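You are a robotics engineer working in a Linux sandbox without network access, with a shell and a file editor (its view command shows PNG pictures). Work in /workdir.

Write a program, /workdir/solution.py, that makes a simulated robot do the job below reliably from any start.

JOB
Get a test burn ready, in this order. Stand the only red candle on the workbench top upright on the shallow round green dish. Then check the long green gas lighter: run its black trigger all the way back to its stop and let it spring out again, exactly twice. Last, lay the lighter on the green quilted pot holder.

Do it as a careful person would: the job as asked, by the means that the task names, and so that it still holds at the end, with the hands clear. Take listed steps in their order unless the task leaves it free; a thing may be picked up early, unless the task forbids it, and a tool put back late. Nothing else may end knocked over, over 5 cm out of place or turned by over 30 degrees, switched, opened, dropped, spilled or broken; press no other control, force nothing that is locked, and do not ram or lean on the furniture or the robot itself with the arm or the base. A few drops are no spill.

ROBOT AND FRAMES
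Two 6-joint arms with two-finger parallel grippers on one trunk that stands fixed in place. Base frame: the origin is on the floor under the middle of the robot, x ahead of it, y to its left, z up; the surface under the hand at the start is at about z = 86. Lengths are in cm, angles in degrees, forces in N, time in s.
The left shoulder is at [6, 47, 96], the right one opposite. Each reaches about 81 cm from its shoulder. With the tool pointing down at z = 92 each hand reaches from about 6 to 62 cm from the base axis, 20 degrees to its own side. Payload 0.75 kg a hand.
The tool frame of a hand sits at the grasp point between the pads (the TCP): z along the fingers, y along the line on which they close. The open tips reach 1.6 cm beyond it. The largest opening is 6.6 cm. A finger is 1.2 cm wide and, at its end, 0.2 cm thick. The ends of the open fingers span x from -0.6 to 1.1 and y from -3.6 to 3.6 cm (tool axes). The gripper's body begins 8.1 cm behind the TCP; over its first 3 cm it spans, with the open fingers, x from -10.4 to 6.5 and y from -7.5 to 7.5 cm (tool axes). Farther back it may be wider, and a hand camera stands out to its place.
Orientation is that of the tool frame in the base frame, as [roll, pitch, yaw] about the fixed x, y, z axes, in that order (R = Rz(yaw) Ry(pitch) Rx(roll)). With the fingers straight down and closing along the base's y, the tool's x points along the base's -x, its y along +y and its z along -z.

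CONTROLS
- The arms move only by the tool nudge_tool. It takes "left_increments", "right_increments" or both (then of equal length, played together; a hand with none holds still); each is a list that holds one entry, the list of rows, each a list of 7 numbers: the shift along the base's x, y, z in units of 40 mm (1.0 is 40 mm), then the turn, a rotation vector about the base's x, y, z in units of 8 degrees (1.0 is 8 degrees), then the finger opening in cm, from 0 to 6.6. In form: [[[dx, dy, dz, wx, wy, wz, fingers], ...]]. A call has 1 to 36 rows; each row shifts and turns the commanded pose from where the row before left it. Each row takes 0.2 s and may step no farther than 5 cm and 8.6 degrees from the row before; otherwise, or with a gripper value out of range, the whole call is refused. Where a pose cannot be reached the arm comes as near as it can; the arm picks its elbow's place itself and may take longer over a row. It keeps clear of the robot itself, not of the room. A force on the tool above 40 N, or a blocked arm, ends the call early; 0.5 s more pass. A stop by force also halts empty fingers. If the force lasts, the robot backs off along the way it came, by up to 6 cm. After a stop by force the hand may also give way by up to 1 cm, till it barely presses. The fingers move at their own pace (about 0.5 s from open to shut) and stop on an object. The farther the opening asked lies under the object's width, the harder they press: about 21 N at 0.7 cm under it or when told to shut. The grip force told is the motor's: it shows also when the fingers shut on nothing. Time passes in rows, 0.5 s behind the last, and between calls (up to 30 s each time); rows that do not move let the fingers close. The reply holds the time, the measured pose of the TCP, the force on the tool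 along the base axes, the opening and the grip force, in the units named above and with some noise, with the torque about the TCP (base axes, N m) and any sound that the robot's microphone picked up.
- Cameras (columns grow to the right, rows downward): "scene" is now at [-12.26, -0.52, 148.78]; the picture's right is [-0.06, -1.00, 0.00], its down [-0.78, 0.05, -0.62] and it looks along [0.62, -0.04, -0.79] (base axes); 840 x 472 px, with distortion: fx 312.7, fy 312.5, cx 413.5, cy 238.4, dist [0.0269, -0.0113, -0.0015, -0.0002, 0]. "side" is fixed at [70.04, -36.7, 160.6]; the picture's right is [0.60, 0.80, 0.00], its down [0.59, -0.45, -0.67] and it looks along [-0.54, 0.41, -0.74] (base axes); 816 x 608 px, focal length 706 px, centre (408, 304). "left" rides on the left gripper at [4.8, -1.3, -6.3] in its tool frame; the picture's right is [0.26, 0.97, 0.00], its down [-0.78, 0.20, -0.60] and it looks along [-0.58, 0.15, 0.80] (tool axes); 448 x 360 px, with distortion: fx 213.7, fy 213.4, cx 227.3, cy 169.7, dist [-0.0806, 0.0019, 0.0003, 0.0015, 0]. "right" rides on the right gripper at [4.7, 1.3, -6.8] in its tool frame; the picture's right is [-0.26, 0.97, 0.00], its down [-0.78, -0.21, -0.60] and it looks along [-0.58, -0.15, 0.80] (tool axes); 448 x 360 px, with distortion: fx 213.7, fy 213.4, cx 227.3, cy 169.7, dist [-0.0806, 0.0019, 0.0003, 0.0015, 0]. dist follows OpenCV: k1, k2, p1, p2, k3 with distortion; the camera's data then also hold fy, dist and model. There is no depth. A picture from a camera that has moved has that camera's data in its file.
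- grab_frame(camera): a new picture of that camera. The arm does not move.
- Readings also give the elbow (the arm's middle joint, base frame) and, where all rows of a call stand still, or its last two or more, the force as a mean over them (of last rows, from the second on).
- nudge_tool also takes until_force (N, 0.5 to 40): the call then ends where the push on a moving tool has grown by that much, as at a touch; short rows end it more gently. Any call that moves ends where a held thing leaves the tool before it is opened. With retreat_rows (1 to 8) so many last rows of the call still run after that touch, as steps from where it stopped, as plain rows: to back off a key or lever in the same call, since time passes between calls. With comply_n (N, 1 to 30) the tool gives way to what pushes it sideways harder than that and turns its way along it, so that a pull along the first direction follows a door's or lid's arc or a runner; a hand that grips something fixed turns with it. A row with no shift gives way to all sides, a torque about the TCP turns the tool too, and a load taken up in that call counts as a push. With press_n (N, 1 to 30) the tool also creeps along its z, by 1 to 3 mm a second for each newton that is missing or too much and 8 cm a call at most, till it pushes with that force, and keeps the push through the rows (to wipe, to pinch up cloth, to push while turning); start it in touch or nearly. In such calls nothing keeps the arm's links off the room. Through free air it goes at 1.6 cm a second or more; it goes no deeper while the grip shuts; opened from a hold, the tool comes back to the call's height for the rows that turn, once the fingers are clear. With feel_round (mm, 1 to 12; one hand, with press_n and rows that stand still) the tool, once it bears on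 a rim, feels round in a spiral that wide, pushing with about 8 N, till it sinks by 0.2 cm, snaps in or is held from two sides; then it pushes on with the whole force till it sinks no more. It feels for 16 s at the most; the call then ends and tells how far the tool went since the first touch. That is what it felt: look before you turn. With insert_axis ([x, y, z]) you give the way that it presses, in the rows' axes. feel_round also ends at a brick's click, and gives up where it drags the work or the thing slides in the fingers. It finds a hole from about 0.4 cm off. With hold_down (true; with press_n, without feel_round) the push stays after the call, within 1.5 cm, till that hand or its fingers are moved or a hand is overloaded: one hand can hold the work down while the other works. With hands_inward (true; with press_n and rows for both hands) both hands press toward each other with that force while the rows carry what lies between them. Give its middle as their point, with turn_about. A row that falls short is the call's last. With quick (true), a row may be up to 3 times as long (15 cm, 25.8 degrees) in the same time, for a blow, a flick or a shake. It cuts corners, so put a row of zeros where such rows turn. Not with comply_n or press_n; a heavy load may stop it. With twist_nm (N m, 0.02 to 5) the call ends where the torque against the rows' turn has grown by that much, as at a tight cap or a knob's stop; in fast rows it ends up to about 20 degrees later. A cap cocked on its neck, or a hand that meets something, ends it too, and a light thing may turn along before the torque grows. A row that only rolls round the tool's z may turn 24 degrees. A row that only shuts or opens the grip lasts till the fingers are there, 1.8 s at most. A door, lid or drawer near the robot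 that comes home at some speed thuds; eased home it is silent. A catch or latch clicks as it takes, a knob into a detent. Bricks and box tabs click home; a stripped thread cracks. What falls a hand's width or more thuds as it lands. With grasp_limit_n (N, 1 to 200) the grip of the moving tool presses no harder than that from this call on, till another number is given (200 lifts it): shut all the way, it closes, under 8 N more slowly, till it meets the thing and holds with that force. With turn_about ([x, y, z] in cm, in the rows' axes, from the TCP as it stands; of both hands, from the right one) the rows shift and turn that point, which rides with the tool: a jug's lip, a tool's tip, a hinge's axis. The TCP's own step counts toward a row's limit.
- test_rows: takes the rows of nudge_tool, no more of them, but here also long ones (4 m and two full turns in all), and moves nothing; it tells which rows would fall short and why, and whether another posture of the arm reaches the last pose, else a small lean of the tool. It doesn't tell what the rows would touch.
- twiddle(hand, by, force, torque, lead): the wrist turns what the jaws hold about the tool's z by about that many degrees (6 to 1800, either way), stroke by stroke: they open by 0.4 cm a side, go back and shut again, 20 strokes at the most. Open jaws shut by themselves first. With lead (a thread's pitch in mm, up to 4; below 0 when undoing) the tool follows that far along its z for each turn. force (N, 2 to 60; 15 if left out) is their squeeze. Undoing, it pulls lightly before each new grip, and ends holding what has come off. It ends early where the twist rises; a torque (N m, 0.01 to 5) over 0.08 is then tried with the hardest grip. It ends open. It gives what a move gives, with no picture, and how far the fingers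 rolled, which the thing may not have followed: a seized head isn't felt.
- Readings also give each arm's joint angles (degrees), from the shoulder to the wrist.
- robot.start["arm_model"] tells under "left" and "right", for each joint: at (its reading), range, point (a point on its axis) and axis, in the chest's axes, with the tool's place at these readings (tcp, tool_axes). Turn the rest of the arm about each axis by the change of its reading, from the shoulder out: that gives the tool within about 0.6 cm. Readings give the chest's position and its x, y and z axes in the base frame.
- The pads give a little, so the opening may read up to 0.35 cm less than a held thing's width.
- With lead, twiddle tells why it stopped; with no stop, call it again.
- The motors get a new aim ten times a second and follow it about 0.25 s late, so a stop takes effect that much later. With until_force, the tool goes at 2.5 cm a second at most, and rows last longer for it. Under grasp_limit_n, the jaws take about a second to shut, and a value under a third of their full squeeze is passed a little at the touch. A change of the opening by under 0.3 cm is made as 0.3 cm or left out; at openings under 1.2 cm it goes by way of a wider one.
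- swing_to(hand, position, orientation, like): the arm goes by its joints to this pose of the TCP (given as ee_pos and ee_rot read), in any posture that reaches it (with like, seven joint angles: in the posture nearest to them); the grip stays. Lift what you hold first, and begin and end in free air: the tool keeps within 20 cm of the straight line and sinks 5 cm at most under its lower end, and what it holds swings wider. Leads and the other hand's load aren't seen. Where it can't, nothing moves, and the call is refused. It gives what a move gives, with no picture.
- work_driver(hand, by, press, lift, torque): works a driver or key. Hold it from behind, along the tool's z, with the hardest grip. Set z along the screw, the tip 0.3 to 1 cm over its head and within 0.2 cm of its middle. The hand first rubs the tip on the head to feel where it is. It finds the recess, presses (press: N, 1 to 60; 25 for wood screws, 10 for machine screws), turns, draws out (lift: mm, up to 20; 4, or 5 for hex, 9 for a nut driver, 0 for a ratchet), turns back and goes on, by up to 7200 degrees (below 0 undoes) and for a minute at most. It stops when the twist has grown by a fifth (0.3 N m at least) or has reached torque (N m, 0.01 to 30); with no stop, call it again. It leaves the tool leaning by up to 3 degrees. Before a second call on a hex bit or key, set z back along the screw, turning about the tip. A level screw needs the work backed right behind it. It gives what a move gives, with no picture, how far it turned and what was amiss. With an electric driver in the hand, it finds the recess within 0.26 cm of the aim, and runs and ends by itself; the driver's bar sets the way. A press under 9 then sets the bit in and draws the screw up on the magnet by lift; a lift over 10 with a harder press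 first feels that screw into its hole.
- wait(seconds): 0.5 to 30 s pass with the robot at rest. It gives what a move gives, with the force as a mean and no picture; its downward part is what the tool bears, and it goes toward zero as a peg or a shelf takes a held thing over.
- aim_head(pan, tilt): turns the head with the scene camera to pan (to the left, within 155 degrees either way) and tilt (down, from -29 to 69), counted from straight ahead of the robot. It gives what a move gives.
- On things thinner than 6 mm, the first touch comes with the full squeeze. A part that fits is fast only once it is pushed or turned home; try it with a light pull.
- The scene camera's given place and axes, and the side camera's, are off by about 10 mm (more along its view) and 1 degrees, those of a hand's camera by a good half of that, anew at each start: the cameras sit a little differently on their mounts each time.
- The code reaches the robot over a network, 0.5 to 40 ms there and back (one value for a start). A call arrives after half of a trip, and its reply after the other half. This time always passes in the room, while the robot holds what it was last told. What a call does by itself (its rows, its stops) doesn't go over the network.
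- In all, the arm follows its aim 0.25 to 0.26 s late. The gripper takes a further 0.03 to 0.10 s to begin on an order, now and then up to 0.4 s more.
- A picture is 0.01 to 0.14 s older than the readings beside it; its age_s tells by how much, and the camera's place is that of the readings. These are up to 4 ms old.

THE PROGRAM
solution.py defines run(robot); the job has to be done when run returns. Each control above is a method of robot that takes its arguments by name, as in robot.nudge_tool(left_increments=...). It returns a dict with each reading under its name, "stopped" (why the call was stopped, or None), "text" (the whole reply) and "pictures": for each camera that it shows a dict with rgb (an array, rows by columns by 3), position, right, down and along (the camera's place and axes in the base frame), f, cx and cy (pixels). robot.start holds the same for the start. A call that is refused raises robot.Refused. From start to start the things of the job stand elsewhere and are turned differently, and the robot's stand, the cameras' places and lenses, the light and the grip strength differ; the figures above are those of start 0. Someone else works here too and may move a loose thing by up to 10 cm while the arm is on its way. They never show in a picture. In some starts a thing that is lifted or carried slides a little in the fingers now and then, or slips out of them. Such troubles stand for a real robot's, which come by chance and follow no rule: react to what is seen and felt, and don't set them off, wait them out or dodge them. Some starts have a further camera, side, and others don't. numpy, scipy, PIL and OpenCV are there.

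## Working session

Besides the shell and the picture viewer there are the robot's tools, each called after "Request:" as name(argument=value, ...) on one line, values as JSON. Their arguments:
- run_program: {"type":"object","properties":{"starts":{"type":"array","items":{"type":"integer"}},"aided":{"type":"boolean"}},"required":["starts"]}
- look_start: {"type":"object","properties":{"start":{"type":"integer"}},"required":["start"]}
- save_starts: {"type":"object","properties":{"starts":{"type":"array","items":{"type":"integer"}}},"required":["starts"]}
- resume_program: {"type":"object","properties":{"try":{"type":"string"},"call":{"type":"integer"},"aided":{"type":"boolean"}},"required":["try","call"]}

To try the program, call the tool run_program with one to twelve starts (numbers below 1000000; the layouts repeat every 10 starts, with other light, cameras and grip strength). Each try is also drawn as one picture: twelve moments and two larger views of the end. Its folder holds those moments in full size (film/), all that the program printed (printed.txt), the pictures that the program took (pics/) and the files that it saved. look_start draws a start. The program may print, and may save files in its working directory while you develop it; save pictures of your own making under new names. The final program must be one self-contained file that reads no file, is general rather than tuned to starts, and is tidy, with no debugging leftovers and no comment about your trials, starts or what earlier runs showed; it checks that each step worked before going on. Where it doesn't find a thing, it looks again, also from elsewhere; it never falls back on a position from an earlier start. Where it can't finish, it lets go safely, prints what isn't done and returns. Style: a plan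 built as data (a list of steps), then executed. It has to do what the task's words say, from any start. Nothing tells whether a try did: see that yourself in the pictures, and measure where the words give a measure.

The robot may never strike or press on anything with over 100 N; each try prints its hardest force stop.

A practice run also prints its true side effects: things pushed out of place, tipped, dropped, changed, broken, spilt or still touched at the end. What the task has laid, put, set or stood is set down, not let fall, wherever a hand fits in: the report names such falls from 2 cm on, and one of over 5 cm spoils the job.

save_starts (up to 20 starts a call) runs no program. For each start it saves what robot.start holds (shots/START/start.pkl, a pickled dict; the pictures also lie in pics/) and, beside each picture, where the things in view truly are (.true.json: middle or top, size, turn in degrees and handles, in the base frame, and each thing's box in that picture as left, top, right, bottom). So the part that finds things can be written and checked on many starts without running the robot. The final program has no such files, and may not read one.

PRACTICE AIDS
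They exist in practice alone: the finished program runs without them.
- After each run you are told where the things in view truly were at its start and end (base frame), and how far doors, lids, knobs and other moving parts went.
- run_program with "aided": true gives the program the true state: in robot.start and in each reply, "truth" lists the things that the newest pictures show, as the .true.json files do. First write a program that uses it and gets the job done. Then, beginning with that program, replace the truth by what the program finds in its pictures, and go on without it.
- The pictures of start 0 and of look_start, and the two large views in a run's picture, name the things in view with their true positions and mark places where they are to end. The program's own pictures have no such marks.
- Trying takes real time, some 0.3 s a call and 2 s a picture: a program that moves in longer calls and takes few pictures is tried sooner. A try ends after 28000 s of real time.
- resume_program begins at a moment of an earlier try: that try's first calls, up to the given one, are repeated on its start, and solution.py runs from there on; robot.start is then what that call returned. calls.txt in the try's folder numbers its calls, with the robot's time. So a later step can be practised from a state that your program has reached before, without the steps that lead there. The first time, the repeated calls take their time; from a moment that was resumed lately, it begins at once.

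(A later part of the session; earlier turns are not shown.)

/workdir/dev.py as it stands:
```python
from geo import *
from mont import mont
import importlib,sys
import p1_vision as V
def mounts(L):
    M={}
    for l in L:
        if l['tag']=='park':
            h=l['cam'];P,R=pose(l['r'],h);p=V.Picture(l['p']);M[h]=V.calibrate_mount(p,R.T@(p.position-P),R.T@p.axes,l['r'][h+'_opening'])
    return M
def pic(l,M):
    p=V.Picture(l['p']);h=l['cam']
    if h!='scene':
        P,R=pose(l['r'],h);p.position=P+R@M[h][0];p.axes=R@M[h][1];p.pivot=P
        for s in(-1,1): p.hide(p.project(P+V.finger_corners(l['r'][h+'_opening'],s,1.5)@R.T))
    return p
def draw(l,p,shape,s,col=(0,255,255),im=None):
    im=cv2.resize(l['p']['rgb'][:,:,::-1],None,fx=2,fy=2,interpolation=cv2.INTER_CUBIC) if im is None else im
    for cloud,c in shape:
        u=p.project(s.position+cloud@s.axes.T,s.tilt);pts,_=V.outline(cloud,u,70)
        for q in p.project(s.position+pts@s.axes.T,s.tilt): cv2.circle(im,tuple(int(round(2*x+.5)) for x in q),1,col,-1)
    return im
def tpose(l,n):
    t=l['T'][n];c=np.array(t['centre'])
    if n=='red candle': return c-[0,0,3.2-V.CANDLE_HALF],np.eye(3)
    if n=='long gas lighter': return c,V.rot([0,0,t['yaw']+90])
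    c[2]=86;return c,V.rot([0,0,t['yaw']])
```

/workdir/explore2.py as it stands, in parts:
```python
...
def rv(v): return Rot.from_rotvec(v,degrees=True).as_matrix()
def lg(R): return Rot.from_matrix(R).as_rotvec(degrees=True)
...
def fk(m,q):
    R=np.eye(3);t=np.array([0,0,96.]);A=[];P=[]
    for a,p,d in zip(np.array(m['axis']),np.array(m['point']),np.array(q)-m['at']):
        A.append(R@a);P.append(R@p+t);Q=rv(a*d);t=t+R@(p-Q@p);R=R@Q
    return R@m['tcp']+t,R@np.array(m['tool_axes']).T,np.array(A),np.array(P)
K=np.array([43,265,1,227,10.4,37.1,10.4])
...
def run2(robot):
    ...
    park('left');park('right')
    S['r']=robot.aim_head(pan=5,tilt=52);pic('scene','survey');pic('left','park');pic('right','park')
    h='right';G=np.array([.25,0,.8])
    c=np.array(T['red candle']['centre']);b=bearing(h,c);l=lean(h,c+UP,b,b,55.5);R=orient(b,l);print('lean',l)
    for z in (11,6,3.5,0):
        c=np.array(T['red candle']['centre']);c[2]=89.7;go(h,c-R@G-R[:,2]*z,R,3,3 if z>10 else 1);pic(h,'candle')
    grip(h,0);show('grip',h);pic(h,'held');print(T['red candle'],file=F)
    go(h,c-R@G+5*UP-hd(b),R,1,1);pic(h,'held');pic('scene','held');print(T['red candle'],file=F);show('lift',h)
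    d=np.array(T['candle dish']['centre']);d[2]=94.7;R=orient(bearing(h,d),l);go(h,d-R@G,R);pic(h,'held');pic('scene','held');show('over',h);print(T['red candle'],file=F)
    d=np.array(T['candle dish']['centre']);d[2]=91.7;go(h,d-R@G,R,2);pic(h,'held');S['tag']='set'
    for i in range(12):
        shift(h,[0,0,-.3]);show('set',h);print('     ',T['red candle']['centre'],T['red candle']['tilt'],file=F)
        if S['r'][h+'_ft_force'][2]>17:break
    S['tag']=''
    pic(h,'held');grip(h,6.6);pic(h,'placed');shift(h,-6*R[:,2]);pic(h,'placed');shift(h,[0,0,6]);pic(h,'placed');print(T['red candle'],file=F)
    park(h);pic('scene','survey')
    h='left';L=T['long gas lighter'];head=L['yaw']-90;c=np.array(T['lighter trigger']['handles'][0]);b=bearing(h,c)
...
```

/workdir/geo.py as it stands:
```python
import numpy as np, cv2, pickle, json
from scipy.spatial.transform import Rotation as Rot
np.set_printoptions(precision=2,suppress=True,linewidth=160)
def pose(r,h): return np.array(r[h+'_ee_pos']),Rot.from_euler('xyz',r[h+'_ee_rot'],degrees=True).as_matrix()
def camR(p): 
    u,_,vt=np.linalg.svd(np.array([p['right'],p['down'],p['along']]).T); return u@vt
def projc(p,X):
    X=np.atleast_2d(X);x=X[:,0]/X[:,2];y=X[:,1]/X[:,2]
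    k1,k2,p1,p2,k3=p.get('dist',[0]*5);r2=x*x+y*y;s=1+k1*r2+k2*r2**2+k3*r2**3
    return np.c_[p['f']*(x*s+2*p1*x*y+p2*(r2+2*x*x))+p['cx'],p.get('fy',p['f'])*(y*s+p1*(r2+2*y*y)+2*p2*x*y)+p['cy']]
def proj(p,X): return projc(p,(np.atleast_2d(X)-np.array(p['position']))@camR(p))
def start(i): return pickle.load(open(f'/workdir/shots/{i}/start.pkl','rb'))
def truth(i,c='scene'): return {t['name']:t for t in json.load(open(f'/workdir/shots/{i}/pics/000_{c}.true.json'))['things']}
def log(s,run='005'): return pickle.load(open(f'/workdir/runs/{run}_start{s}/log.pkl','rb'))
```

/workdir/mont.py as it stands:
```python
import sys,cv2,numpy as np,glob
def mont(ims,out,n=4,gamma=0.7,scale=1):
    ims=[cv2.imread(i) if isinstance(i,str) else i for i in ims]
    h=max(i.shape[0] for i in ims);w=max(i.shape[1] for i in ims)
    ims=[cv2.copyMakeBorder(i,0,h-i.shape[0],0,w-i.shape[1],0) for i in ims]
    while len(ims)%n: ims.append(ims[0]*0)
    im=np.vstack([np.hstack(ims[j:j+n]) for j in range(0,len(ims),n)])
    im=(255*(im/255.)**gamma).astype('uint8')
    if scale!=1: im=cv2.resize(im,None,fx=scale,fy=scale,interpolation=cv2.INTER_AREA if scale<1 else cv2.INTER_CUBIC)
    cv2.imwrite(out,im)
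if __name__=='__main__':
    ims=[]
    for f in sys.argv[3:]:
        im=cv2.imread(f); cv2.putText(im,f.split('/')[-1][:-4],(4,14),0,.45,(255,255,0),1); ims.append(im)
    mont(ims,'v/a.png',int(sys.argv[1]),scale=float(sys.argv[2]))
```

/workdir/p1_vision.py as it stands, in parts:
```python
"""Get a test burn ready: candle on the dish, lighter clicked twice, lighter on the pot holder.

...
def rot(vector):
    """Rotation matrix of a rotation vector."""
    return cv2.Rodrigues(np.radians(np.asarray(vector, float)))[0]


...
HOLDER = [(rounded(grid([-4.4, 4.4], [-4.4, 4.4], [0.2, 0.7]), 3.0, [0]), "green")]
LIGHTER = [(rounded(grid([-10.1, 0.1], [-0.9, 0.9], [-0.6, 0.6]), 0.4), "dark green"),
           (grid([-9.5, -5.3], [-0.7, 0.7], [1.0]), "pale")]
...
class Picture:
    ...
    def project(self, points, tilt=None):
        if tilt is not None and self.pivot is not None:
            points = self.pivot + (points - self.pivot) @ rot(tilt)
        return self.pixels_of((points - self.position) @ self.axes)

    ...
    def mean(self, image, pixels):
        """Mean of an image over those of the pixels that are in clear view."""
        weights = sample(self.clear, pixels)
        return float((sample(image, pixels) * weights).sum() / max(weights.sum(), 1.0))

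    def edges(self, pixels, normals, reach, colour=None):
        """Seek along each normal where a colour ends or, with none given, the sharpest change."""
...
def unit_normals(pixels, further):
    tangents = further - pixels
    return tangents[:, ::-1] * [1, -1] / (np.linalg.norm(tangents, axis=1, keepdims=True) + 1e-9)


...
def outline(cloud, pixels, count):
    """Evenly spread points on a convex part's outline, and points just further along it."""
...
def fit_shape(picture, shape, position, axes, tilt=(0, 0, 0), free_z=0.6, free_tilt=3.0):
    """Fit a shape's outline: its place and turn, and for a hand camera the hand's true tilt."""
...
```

View /workdir/v/a.png

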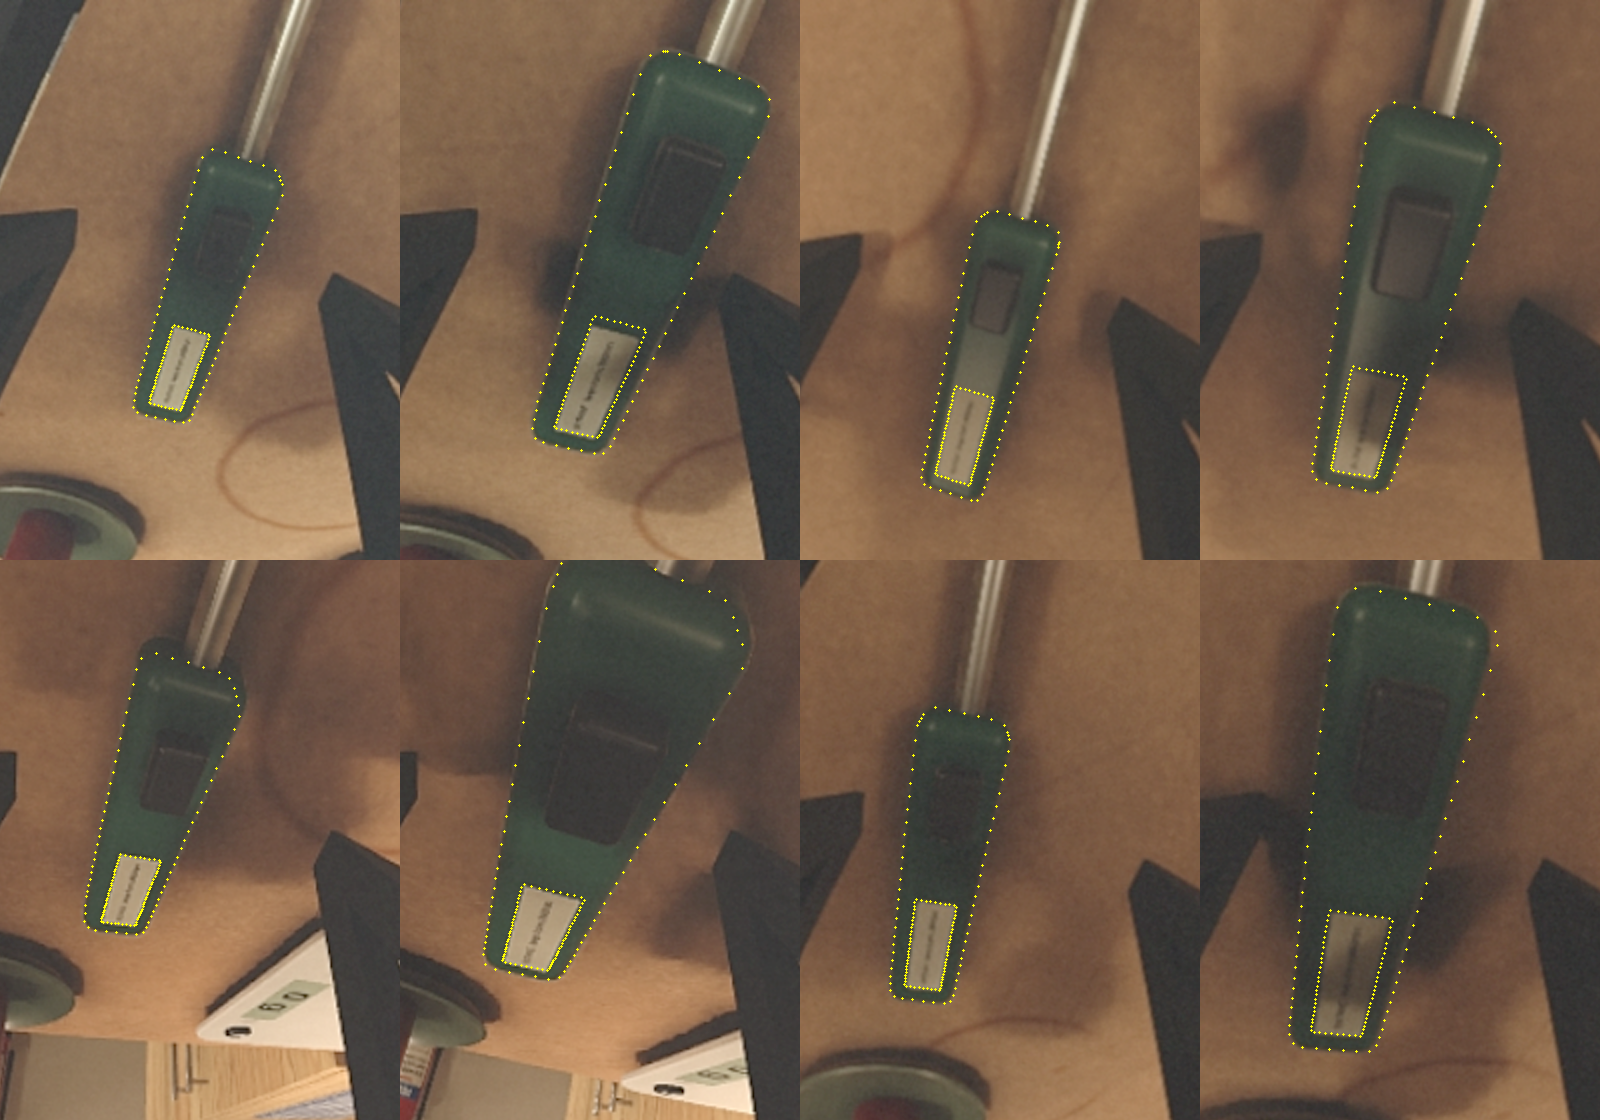

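```bash
cd /workdir; cat > dims.py <<'EOF'
from dev import *
from scipy.optimize import least_squares
from scipy.sparse import lil_matrix
g,rd,ring=V.grid,V.rounded,V.ring
def lighter(d):
    x0,x1,w,r,l0,l1,lw,tl,tw=d
    return [(rd(g([x0+r,x1-r],[-w+r,w-r],[-1+r,1-r]),r),'dark green'),(g([l0,l1],[-lw,lw],[1.0]),'pale'),(rd(g([-1.73-tl+.15,-1.73+tl-.15],[-tw+.15,tw-.15],[1.05,1.65]),.15,(-30,0,45,90)),'x')]
def candle(d): return [(np.vstack([ring(d[0],-2.6),ring(d[2],d[1]-2.6)]),'red')]
def dish(d): return [(np.vstack([ring(d[0],d[1]),ring(d[2],1.5),ring(3.3,0)]),'olive')]
def holder(d): return [(rd(g([-d[0]+d[2],d[0]-d[2]],[-d[1]+d[2],d[1]-d[2]],[.2,.7]),d[2],[0]),'green')]
cfg={'l':(lighter,[-10.4,.2,1.3,.4,-9.4,-5.4,.68,1.,.65],'long gas lighter',('lighter',),'left'),
 'c':(candle,[1.9,5.2,1.9],'red candle',('candle',),'right'),'d':(dish,[5.5,1.2,5.4],'candle dish',('held','placed'),'right'),'h':(holder,[7.4,7.4,3.],'pot holder',('lheld','lplaced'),'left')}
fn,d,name,tags,cam=cfg[sys.argv[1]];d=np.array(d)
D=[]
for s in range(10):
    L=log(s)[0];M=mounts(L)
    D+=[(l,pic(l,M),s) for l in L if l['tag'] in tags and l['cam']==cam]
def und(p,u): return cv2.undistortPoints(u.reshape(-1,1,2),p.lens,p.distortion)[:,0]*213.7
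for it in range(3):
    sh=fn(d);E=[];ims=[]
    for l,p,s in D:
        c,A=tpose(l,name);f=V.fit_shape(p,sh[:2],c,A)
        if s in(0,6,9): ims.append(draw(l,p,sh,f));cv2.putText(ims[-1],'%.2f'%f.quality,(10,700),0,2,(255,255,255),3)
        if f.quality<.5: continue
        e=[]
        for (cl,_),n in zip(sh,(90,36,30)):
            W=f.position+cl@f.axes.T;a,b=V.outline(W,und(p,p.project(W,f.tilt)),n);u=p.project(a,f.tilt);u2=p.project(b,f.tilt)
            q,ok=p.edges(u,V.unit_normals(u,u2),3 if it==0 else 2);e.append((und(p,q)[ok],V.unit_normals(und(p,u),und(p,u2))[ok]))
        E.append((p,f,e,c,s))
    def one(sh,x,p,f,e,c,s):
        o=[]
        for (cl,_),(q,n) in zip(sh,e):
            W=f.position+x[:3]+cl@(V.rot([0,0,x[3]])@f.axes).T;W=p.pivot+(W-p.pivot)@V.rot(f.tilt+[x[4],x[5],0]);X=(W-p.position)@p.axes;u=213.7*X[:,:2]/np.maximum(X[:,2:],.5)
            o.append(((u@n.T).max(0)-(q*n).sum(1))/.7)
        return np.r_[np.concatenate(o),(f.position[2]+x[2]-c[2])/.25,(f.tilt[:2]+x[4:])/2,x[3]/5]
    nd=len(d);ns=[len(one(sh,np.zeros(6),*e)) for e in E];S=lil_matrix((sum(ns),nd+6*len(E)));S[:,:nd]=1;k=0
    for i,n in enumerate(ns): S[k:k+n,nd+6*i:nd+6*i+6]=1;k+=n
    def res(x):
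        sh=fn(x[:nd]);return np.concatenate([one(sh,x[nd+6*i:nd+6*i+6],*e) for i,e in enumerate(E)])
    o=least_squares(res,np.r_[d,np.zeros(6*len(E))],jac_sparsity=S,loss='cauchy',x_scale='jac',max_nfev=12,diff_step=None,tr_options=dict(atol=1e-9,btol=1e-9));d=o.x[:nd]
    dz=np.array([e[1].position[2]-e[3][2] for e in E])
    print(d,len(E),len(D),'q %.2f dz %.2f +- %.2f'%(np.mean([e[1].quality for e in E]),dz.mean(),dz.std()))
for s in range(10): print(s,*['%.1f/%.0f,%.0f'%(e[1].position[2]-e[3][2],*e[1].tilt[:2]) for e in E if e[4]==s])
mont(ims,f'v/{sys.argv[1]}.png',8 if len(ims)>16 else 4,scale=.27)
EOF
for k in l c d h; do python3 dims.py $k; done
```

```text
[-10.46   0.29   1.28   0.47  -9.44  -5.42   0.64   1.     0.61] 80 80 q 0.90 dz -0.48 +- 0.20
[-10.46   0.33   1.28   0.49  -9.44  -5.41   0.63   0.99   0.6 ] 80 80 q 0.95 dz -0.33 +- 0.18
[-10.48   0.36   1.27   0.51  -9.44  -5.4    0.63   0.98   0.59] 80 80 q 0.97 dz -0.29 +- 0.18
0 -0.6/-1,2 -0.7/-1,2 -0.6/-1,2 -0.7/-1,2 -0.6/-1,2 -0.5/-0,3 -0.6/-0,3 -0.5/-0,3
1 -0.2/0,-1 -0.2/1,-2 -0.3/-0,-2 -0.2/-0,-2 -0.4/-0,-2 0.0/0,-2 0.0/0,-2 0.1/1,-3
2 -0.3/1,0 -0.4/2,1 -0.4/1,1 -0.4/2,1 -0.4/2,1 -0.5/2,1 -0.3/2,1 -0.3/1,1
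3 -0.4/-0,1 -0.5/-1,2 -0.5/-1,1 -0.6/-1,1 -0.4/-1,1 -0.5/-0,0 -0.3/-1,1 -0.3/-1,0
4 -0.1/0,-0 -0.2/0,-0 -0.2/0,-0 -0.2/0,-0 -0.2/1,-0 -0.2/1,-0 -0.2/1,-1 -0.1/4,-1
5 -0.4/-0,1 -0.5/-0,2 -0.4/-0,2 -0.4/-1,2 -0.4/-1,2 -0.4/-1,2 -0.5/-1,1 -0.5/-1,1
6 -0.1/2,0 -0.2/4,0 -0.2/4,-0 -0.3/4,-0 -0.3/4,-0 -0.1/4,-1 -0.1/5,-1 -0.1/5,-2
7 -0.2/1,-0 -0.2/2,-0 -0.2/2,-1 -0.2/2,-2 -0.2/2,-1 0.1/3,-2 0.1/3,-2 0.1/2,-1
8 -0.1/1,-1 -0.2/2,-1 -0.2/2,-2 -0.2/2,-1 -0.2/2,-1 -0.0/2,-2 -0.1/1,-1 -0.1/2,0
9 -0.4/1,1 -0.4/1,1 -0.4/1,1 -0.3/1,1 -0.3/1,1 -0.2/1,1 -0.3/1,1 -0.2/1,1
[1.89 5.21 1.88] 40 40 q 0.88 dz 0.13 +- 0.29
[1.88 5.21 1.87] 40 40 q 0.89 dz 0.17 +- 0.29
[1.87 5.21 1.86] 40 40 q 0.89 dz 0.19 +- 0.29
0 0.1/1,0 0.0/0,-1 -0.1/1,-1 -0.1/1,-1
1 0.1/4,1 0.0/5,1 -0.1/5,1 -0.1/4,2
2 0.2/-3,-0 0.0/-1,-1 -0.0/-1,-2 0.0/-1,-1
3 0.2/1,1 0.2/1,1 0.1/0,1 0.2/0,2
4 0.1/-2,-4 0.2/-2,-4 0.1/-2,-4 0.2/-2,-2
5 0.1/-2,-0 0.3/-1,-1 0.3/-3,-0 0.3/-3,1
6 0.6/-1,0 0.9/-1,1 0.9/-1,0 0.9/-2,1
7 -0.1/-1,-2 -0.0/0,-2 0.2/2,-3 0.1/0,-1
8 0.4/-1,2 0.7/-1,3 0.6/-1,3 0.5/-0,3
9 -0.6/-3,-4 -0.0/-4,-4 0.0/-5,-4 0.1/-5,-4
[5.49 1.24 5.42] 60 80 q 0.74 dz 0.27 +- 0.34
[5.49 1.24 5.42] 60 80 q 0.75 dz 0.23 +- 0.35
[5.49 1.24 5.42] 60 80 q 0.75 dz 0.23 +- 0.35
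0 -0.2/3,-2 -0.2/2,-1 -0.2/3,-2 -0.2/2,-2 0.2/2,-3 0.3/2,-1
1 -0.0/3,-1 0.0/4,1 -0.0/4,1 -0.0/5,0 0.3/4,1 0.4/3,-1
2 0.0/-2,-2 0.0/1,-1 -0.0/1,-1 0.0/1,-2 0.1/-1,0 0.3/0,-1
3 0.4/3,-0 0.3/4,-0 0.1/0,-0 0.1/1,2 0.3/2,2 0.4/2,1
4 0.4/-1,-1 0.2/-2,-4 0.2/-2,-4 0.1/-2,-2 0.3/-3,-5 0.3/-2,-5
5 0.4/1,-2 0.3/0,-1 0.3/0,-2 0.3/0,-2 0.5/1,-2 0.5/0,0
6 0.3/-3,-0 1.0/-0,0 0.9/-0,1 0.9/1,1 0.9/1,0 1.0/0,-2 1.3/-1,-1
7 0.1/1,-0 0.1/3,-3 -0.0/3,-2 -0.1/1,-4 0.1/1,-2 0.2/1,-1
8 0.4/2,1 0.4/0,2 -0.1/0,-3 0.7/0,2 0.7/-0,1
9 0.1/-2,-1 -0.3/-2,-4 -0.5/-1,-2 -0.2/-3,-5 -0.1/-2,-5 0.0/-3,-5
[7.42 7.39 3.03] 20 40 q 0.73 dz 0.47 +- 0.38
[7.43 7.39 3.06] 20 40 q 0.74 dz 0.46 +- 0.41
[7.44 7.39 3.09] 20 40 q 0.75 dz 0.47 +- 0.40
0 0.9/-1,-1 1.1/-3,-4
1 -0.6/1,-5 0.1/2,-4 0.9/0,-1 1.1/1,1
2 0.3/-1,1 0.5/-1,1
3 0.3/-1,3 0.6/-2,-2
4 -0.0/-4,-1 0.3/2,-2
5 1.0/-0,1
6 0.1/2,2 0.6/4,-2
7 0.4/0,-1 0.4/2,-1
8 0.4/0,1
9 0.4/0,2 0.8/1,1
```

```bash
cd /workdir; sed -i 's/\[-10.4,.2,1.3,.4,-9.4,-5.4,.68,1.,.65\]/[-10.5,.5,1.27,.6,-9.45,-5.4,.63,1.,.6]/; s/range(3):$/range(5):/; s/max_nfev=12/max_nfev=25/' dims.py; python3 dims.py l; python3 -c "
import cv2,numpy as np
from mont import mont
a=[cv2.imread(f'v/{k}.png') for k in 'dch']
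w=a[0].shape[1];b=np.hstack(a[1:])[:,:w];b=cv2.copyMakeBorder(b,0,0,0,w-b.shape[1],0)
cv2.imwrite('v/a.png',np.vstack([a[0],b]))"
```

```text
[-10.53   0.49   1.27   0.58  -9.44  -5.38   0.62   0.99   0.58] 80 80 q 0.97 dz -0.27 +- 0.18
[-10.56   0.49   1.27   0.58  -9.44  -5.38   0.62   0.99   0.58] 80 80 q 0.98 dz -0.27 +- 0.18
[-10.57   0.48   1.27   0.57  -9.45  -5.38   0.62   0.98   0.58] 80 80 q 0.98 dz -0.26 +- 0.18
[-10.58   0.47   1.27   0.57  -9.45  -5.38   0.62   0.98   0.58] 80 80 q 0.98 dz -0.26 +- 0.18
[-10.59   0.47   1.27   0.57  -9.45  -5.38   0.62   0.98   0.58] 80 80 q 0.98 dz -0.25 +- 0.17
0 -0.7/-1,0 -0.7/-1,1 -0.6/-1,1 -0.7/-1,1 -0.6/-2,1 -0.5/-1,1 -0.6/-2,2 -0.4/-2,2
1 -0.2/0,-2 -0.2/1,-2 -0.3/1,-2 -0.2/1,-2 -0.3/1,-2 -0.0/1,-3 0.0/1,-3 0.1/2,-4
2 -0.4/-0,-0 -0.4/0,-0 -0.2/1,1 -0.4/1,1 -0.4/0,0 -0.3/1,1 -0.3/1,1 -0.2/0,1
3 -0.2/-1,1 -0.2/-2,2 -0.2/-2,1 -0.4/-1,1 -0.2/-3,1 -0.3/-1,1 -0.2/-2,1 -0.2/-3,1
4 -0.1/1,-1 -0.1/1,-2 -0.1/1,-1 -0.1/1,-1 -0.1/1,-2 -0.1/1,-2 -0.1/2,-2 -0.2/1,-1
5 -0.5/-1,1 -0.5/-1,1 -0.4/-2,0 -0.4/-2,0 -0.4/-2,0 -0.4/-2,1 -0.3/-2,1 -0.4/-1,1
6 -0.1/2,-1 -0.2/3,-1 -0.2/3,-1 -0.2/3,-1 -0.3/3,-1 -0.2/4,-1 -0.1/4,-1 -0.1/4,-2
7 -0.2/0,-1 -0.2/1,-1 -0.1/1,-1 -0.0/1,-2 -0.2/1,-1 -0.0/1,-1 0.0/1,-2 0.1/1,-2
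8 -0.3/1,-2 -0.3/1,-2 -0.2/1,-2 -0.2/1,-2 -0.2/1,-2 -0.1/1,-2 -0.1/1,-2 -0.0/0,-1
9 -0.3/-1,0 -0.3/-0,1 -0.3/-1,1 -0.3/-1,1 -0.3/-1,1 -0.2/-0,0 -0.3/-0,1 -0.1/-1,2
```

View /workdir/v/a.png

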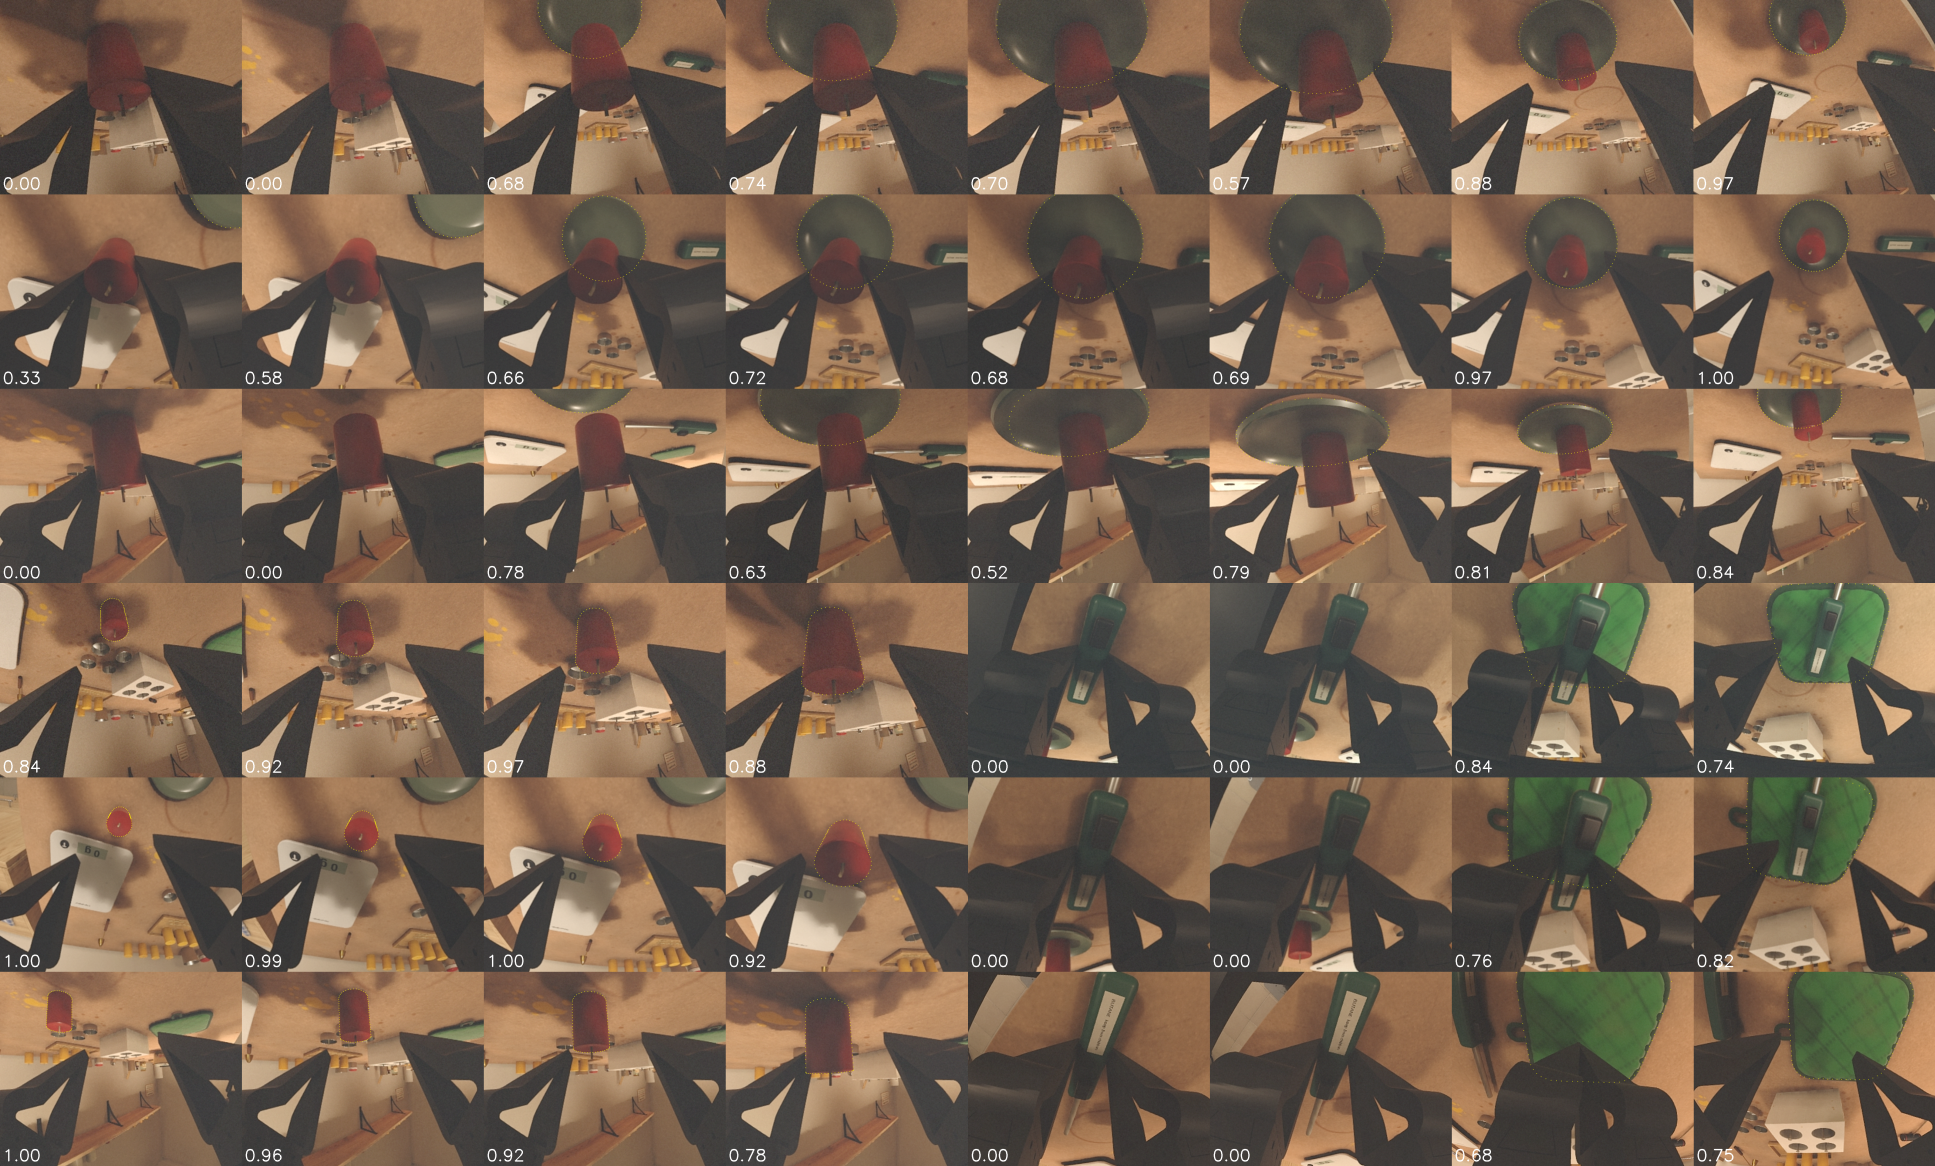

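```bash
cd /workdir; cat > an2.py <<'EOF'
from geo import *
import explore2 as E, sys
np.set_printoptions(precision=1,floatmode='fixed')
LOG,MOV,AM=log(7);h='left';m=AM[h]
P,R=pose(MOV[0]['r'],h);idx=[0,1,3,4,5,6]
def jac(q):
    p,r,A,O=E.fk(m,q);return p,r,np.c_[np.cross(A,p-O)/100,A][idx].T
n=0
for k,v in enumerate(MOV[1:]):
    if v['h']!=h: continue
    for row in v['rows']: P=P+4*np.array(row[:3]);R=E.rv(8*np.array(row[3:6]))@R
    r=v['r'];p,q=pose(r,h)
    if v['tag'] in('app','press'):
        _,_,J=jac(r[h+'_joint angles']);dq=np.linalg.solve(J,np.r_[(P-p)/100,np.radians(E.lg(R@q.T))])
        tau=-J.T@np.r_[r[h+'_ft_force'],r[h+'_moment']]
        print(v['tag'],r['t'],'Kdq',(dq*E.K[idx])[[1,2,4]],'tau',tau[[1,2,4]],r[h+'_ft_force'],v['T']['lighter trigger']['now'],r[h+'_joint angles'][1:6:2])
print(J[2]*10)
EOF
python3 an2.py; grep -n " 6[01]\.[0-9] s" runs/005_start7/calls.txt
```

```text
app 60.6 Kdq [ 1.4  0.3 -0.5] tau [ 1.0 -0.8 -1.4] [-2.1, 4.5, 3.3] -0.0 [34.2, 68.1, 74.3]
app 61.3 Kdq [ 1.8  1.2 -0.6] tau [2.9 2.5 0.4] [2.5, -3.2, 6.1] -0.0 [34.3, 68.1, 73.9]
app 62.0 Kdq [ 2.4  0.5 -0.5] tau [3.0 2.5 0.4] [2.6, -3.3, 6.2] -0.0 [34.3, 68.7, 73.3]
app 62.8 Kdq [ 3.0  0.6 -0.5] tau [6.4 5.7 1.5] [5.5, -7.9, 12.3] 0.12 [34.3, 69.0, 72.9]
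app 63.5 Kdq [ 3.8  1.7 -0.6] tau [5.9 4.1 0.3] [2.4, -3.1, 12.1] 0.11 [34.3, 69.0, 72.7]
press 64.2 Kdq [ 4.7  1.7 -0.5] tau [7.4 6.2 1.4] [5.6, -7.1, 14.3] 0.18 [34.3, 69.2, 72.4]
press 64.9 Kdq [ 5.9  1.8 -0.3] tau [7.8 7.1 2.0] [6.1, -10.0, 14.6] 0.21 [34.3, 69.2, 72.4]
press 65.6 Kdq [ 7.0  2.3 -0.3] tau [6.9 4.2 0.4] [1.5, 0.2, 13.0] 0.24 [34.3, 69.3, 72.3]
press 66.3 Kdq [ 7.5  3.4 -0.3] tau [ 4.9  0.5 -1.5] [-5.5, 8.9, 9.5] 0.29 [34.4, 69.3, 72.3]
press 67.0 Kdq [ 8.4  3.4 -0.2] tau [10.4  9.0  2.4] [6.6, -11.8, 19.3] 0.36 [34.4, 69.4, 72.1]
press 67.7 Kdq [ 9.5  4.0 -0.2] tau [10.1  7.0  1.2] [3.7, -3.3, 18.8] 0.36 [34.4, 69.4, 72.1]
press 68.4 Kdq [10.6  4.0 -0.1] tau [ 8.0  3.4 -0.5] [-2.2, 5.8, 15.1] 0.41 [34.4, 69.5, 72.1]
press 69.1 Kdq [11.6  4.3 -0.0] tau [12.4 10.4  2.6] [6.6, -12.8, 23.1] 0.46 [34.4, 69.6, 72.0]
press 69.8 Kdq [12.6  4.7  0.0] tau [12.5  9.7  2.3] [5.7, -8.7, 22.8] 0.48 [34.4, 69.7, 72.0]
press 70.5 Kdq [13.4  5.5 -0.0] tau [12.8  9.2  2.0] [3.7, -5.3, 23.0] 0.5 [34.4, 69.7, 72.1]
press 71.6 Kdq [16.8  5.6  0.1] tau [ 3.0  1.6 -0.1] [0.4, 0.4, 6.1] 0.14 [33.8, 70.0, 71.8]
[-0.0 -5.2 -3.1 -0.0 -0.2  0.0]
71:71 60.6 s nudge_tool
72:72 61.3 s nudge_tool
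```

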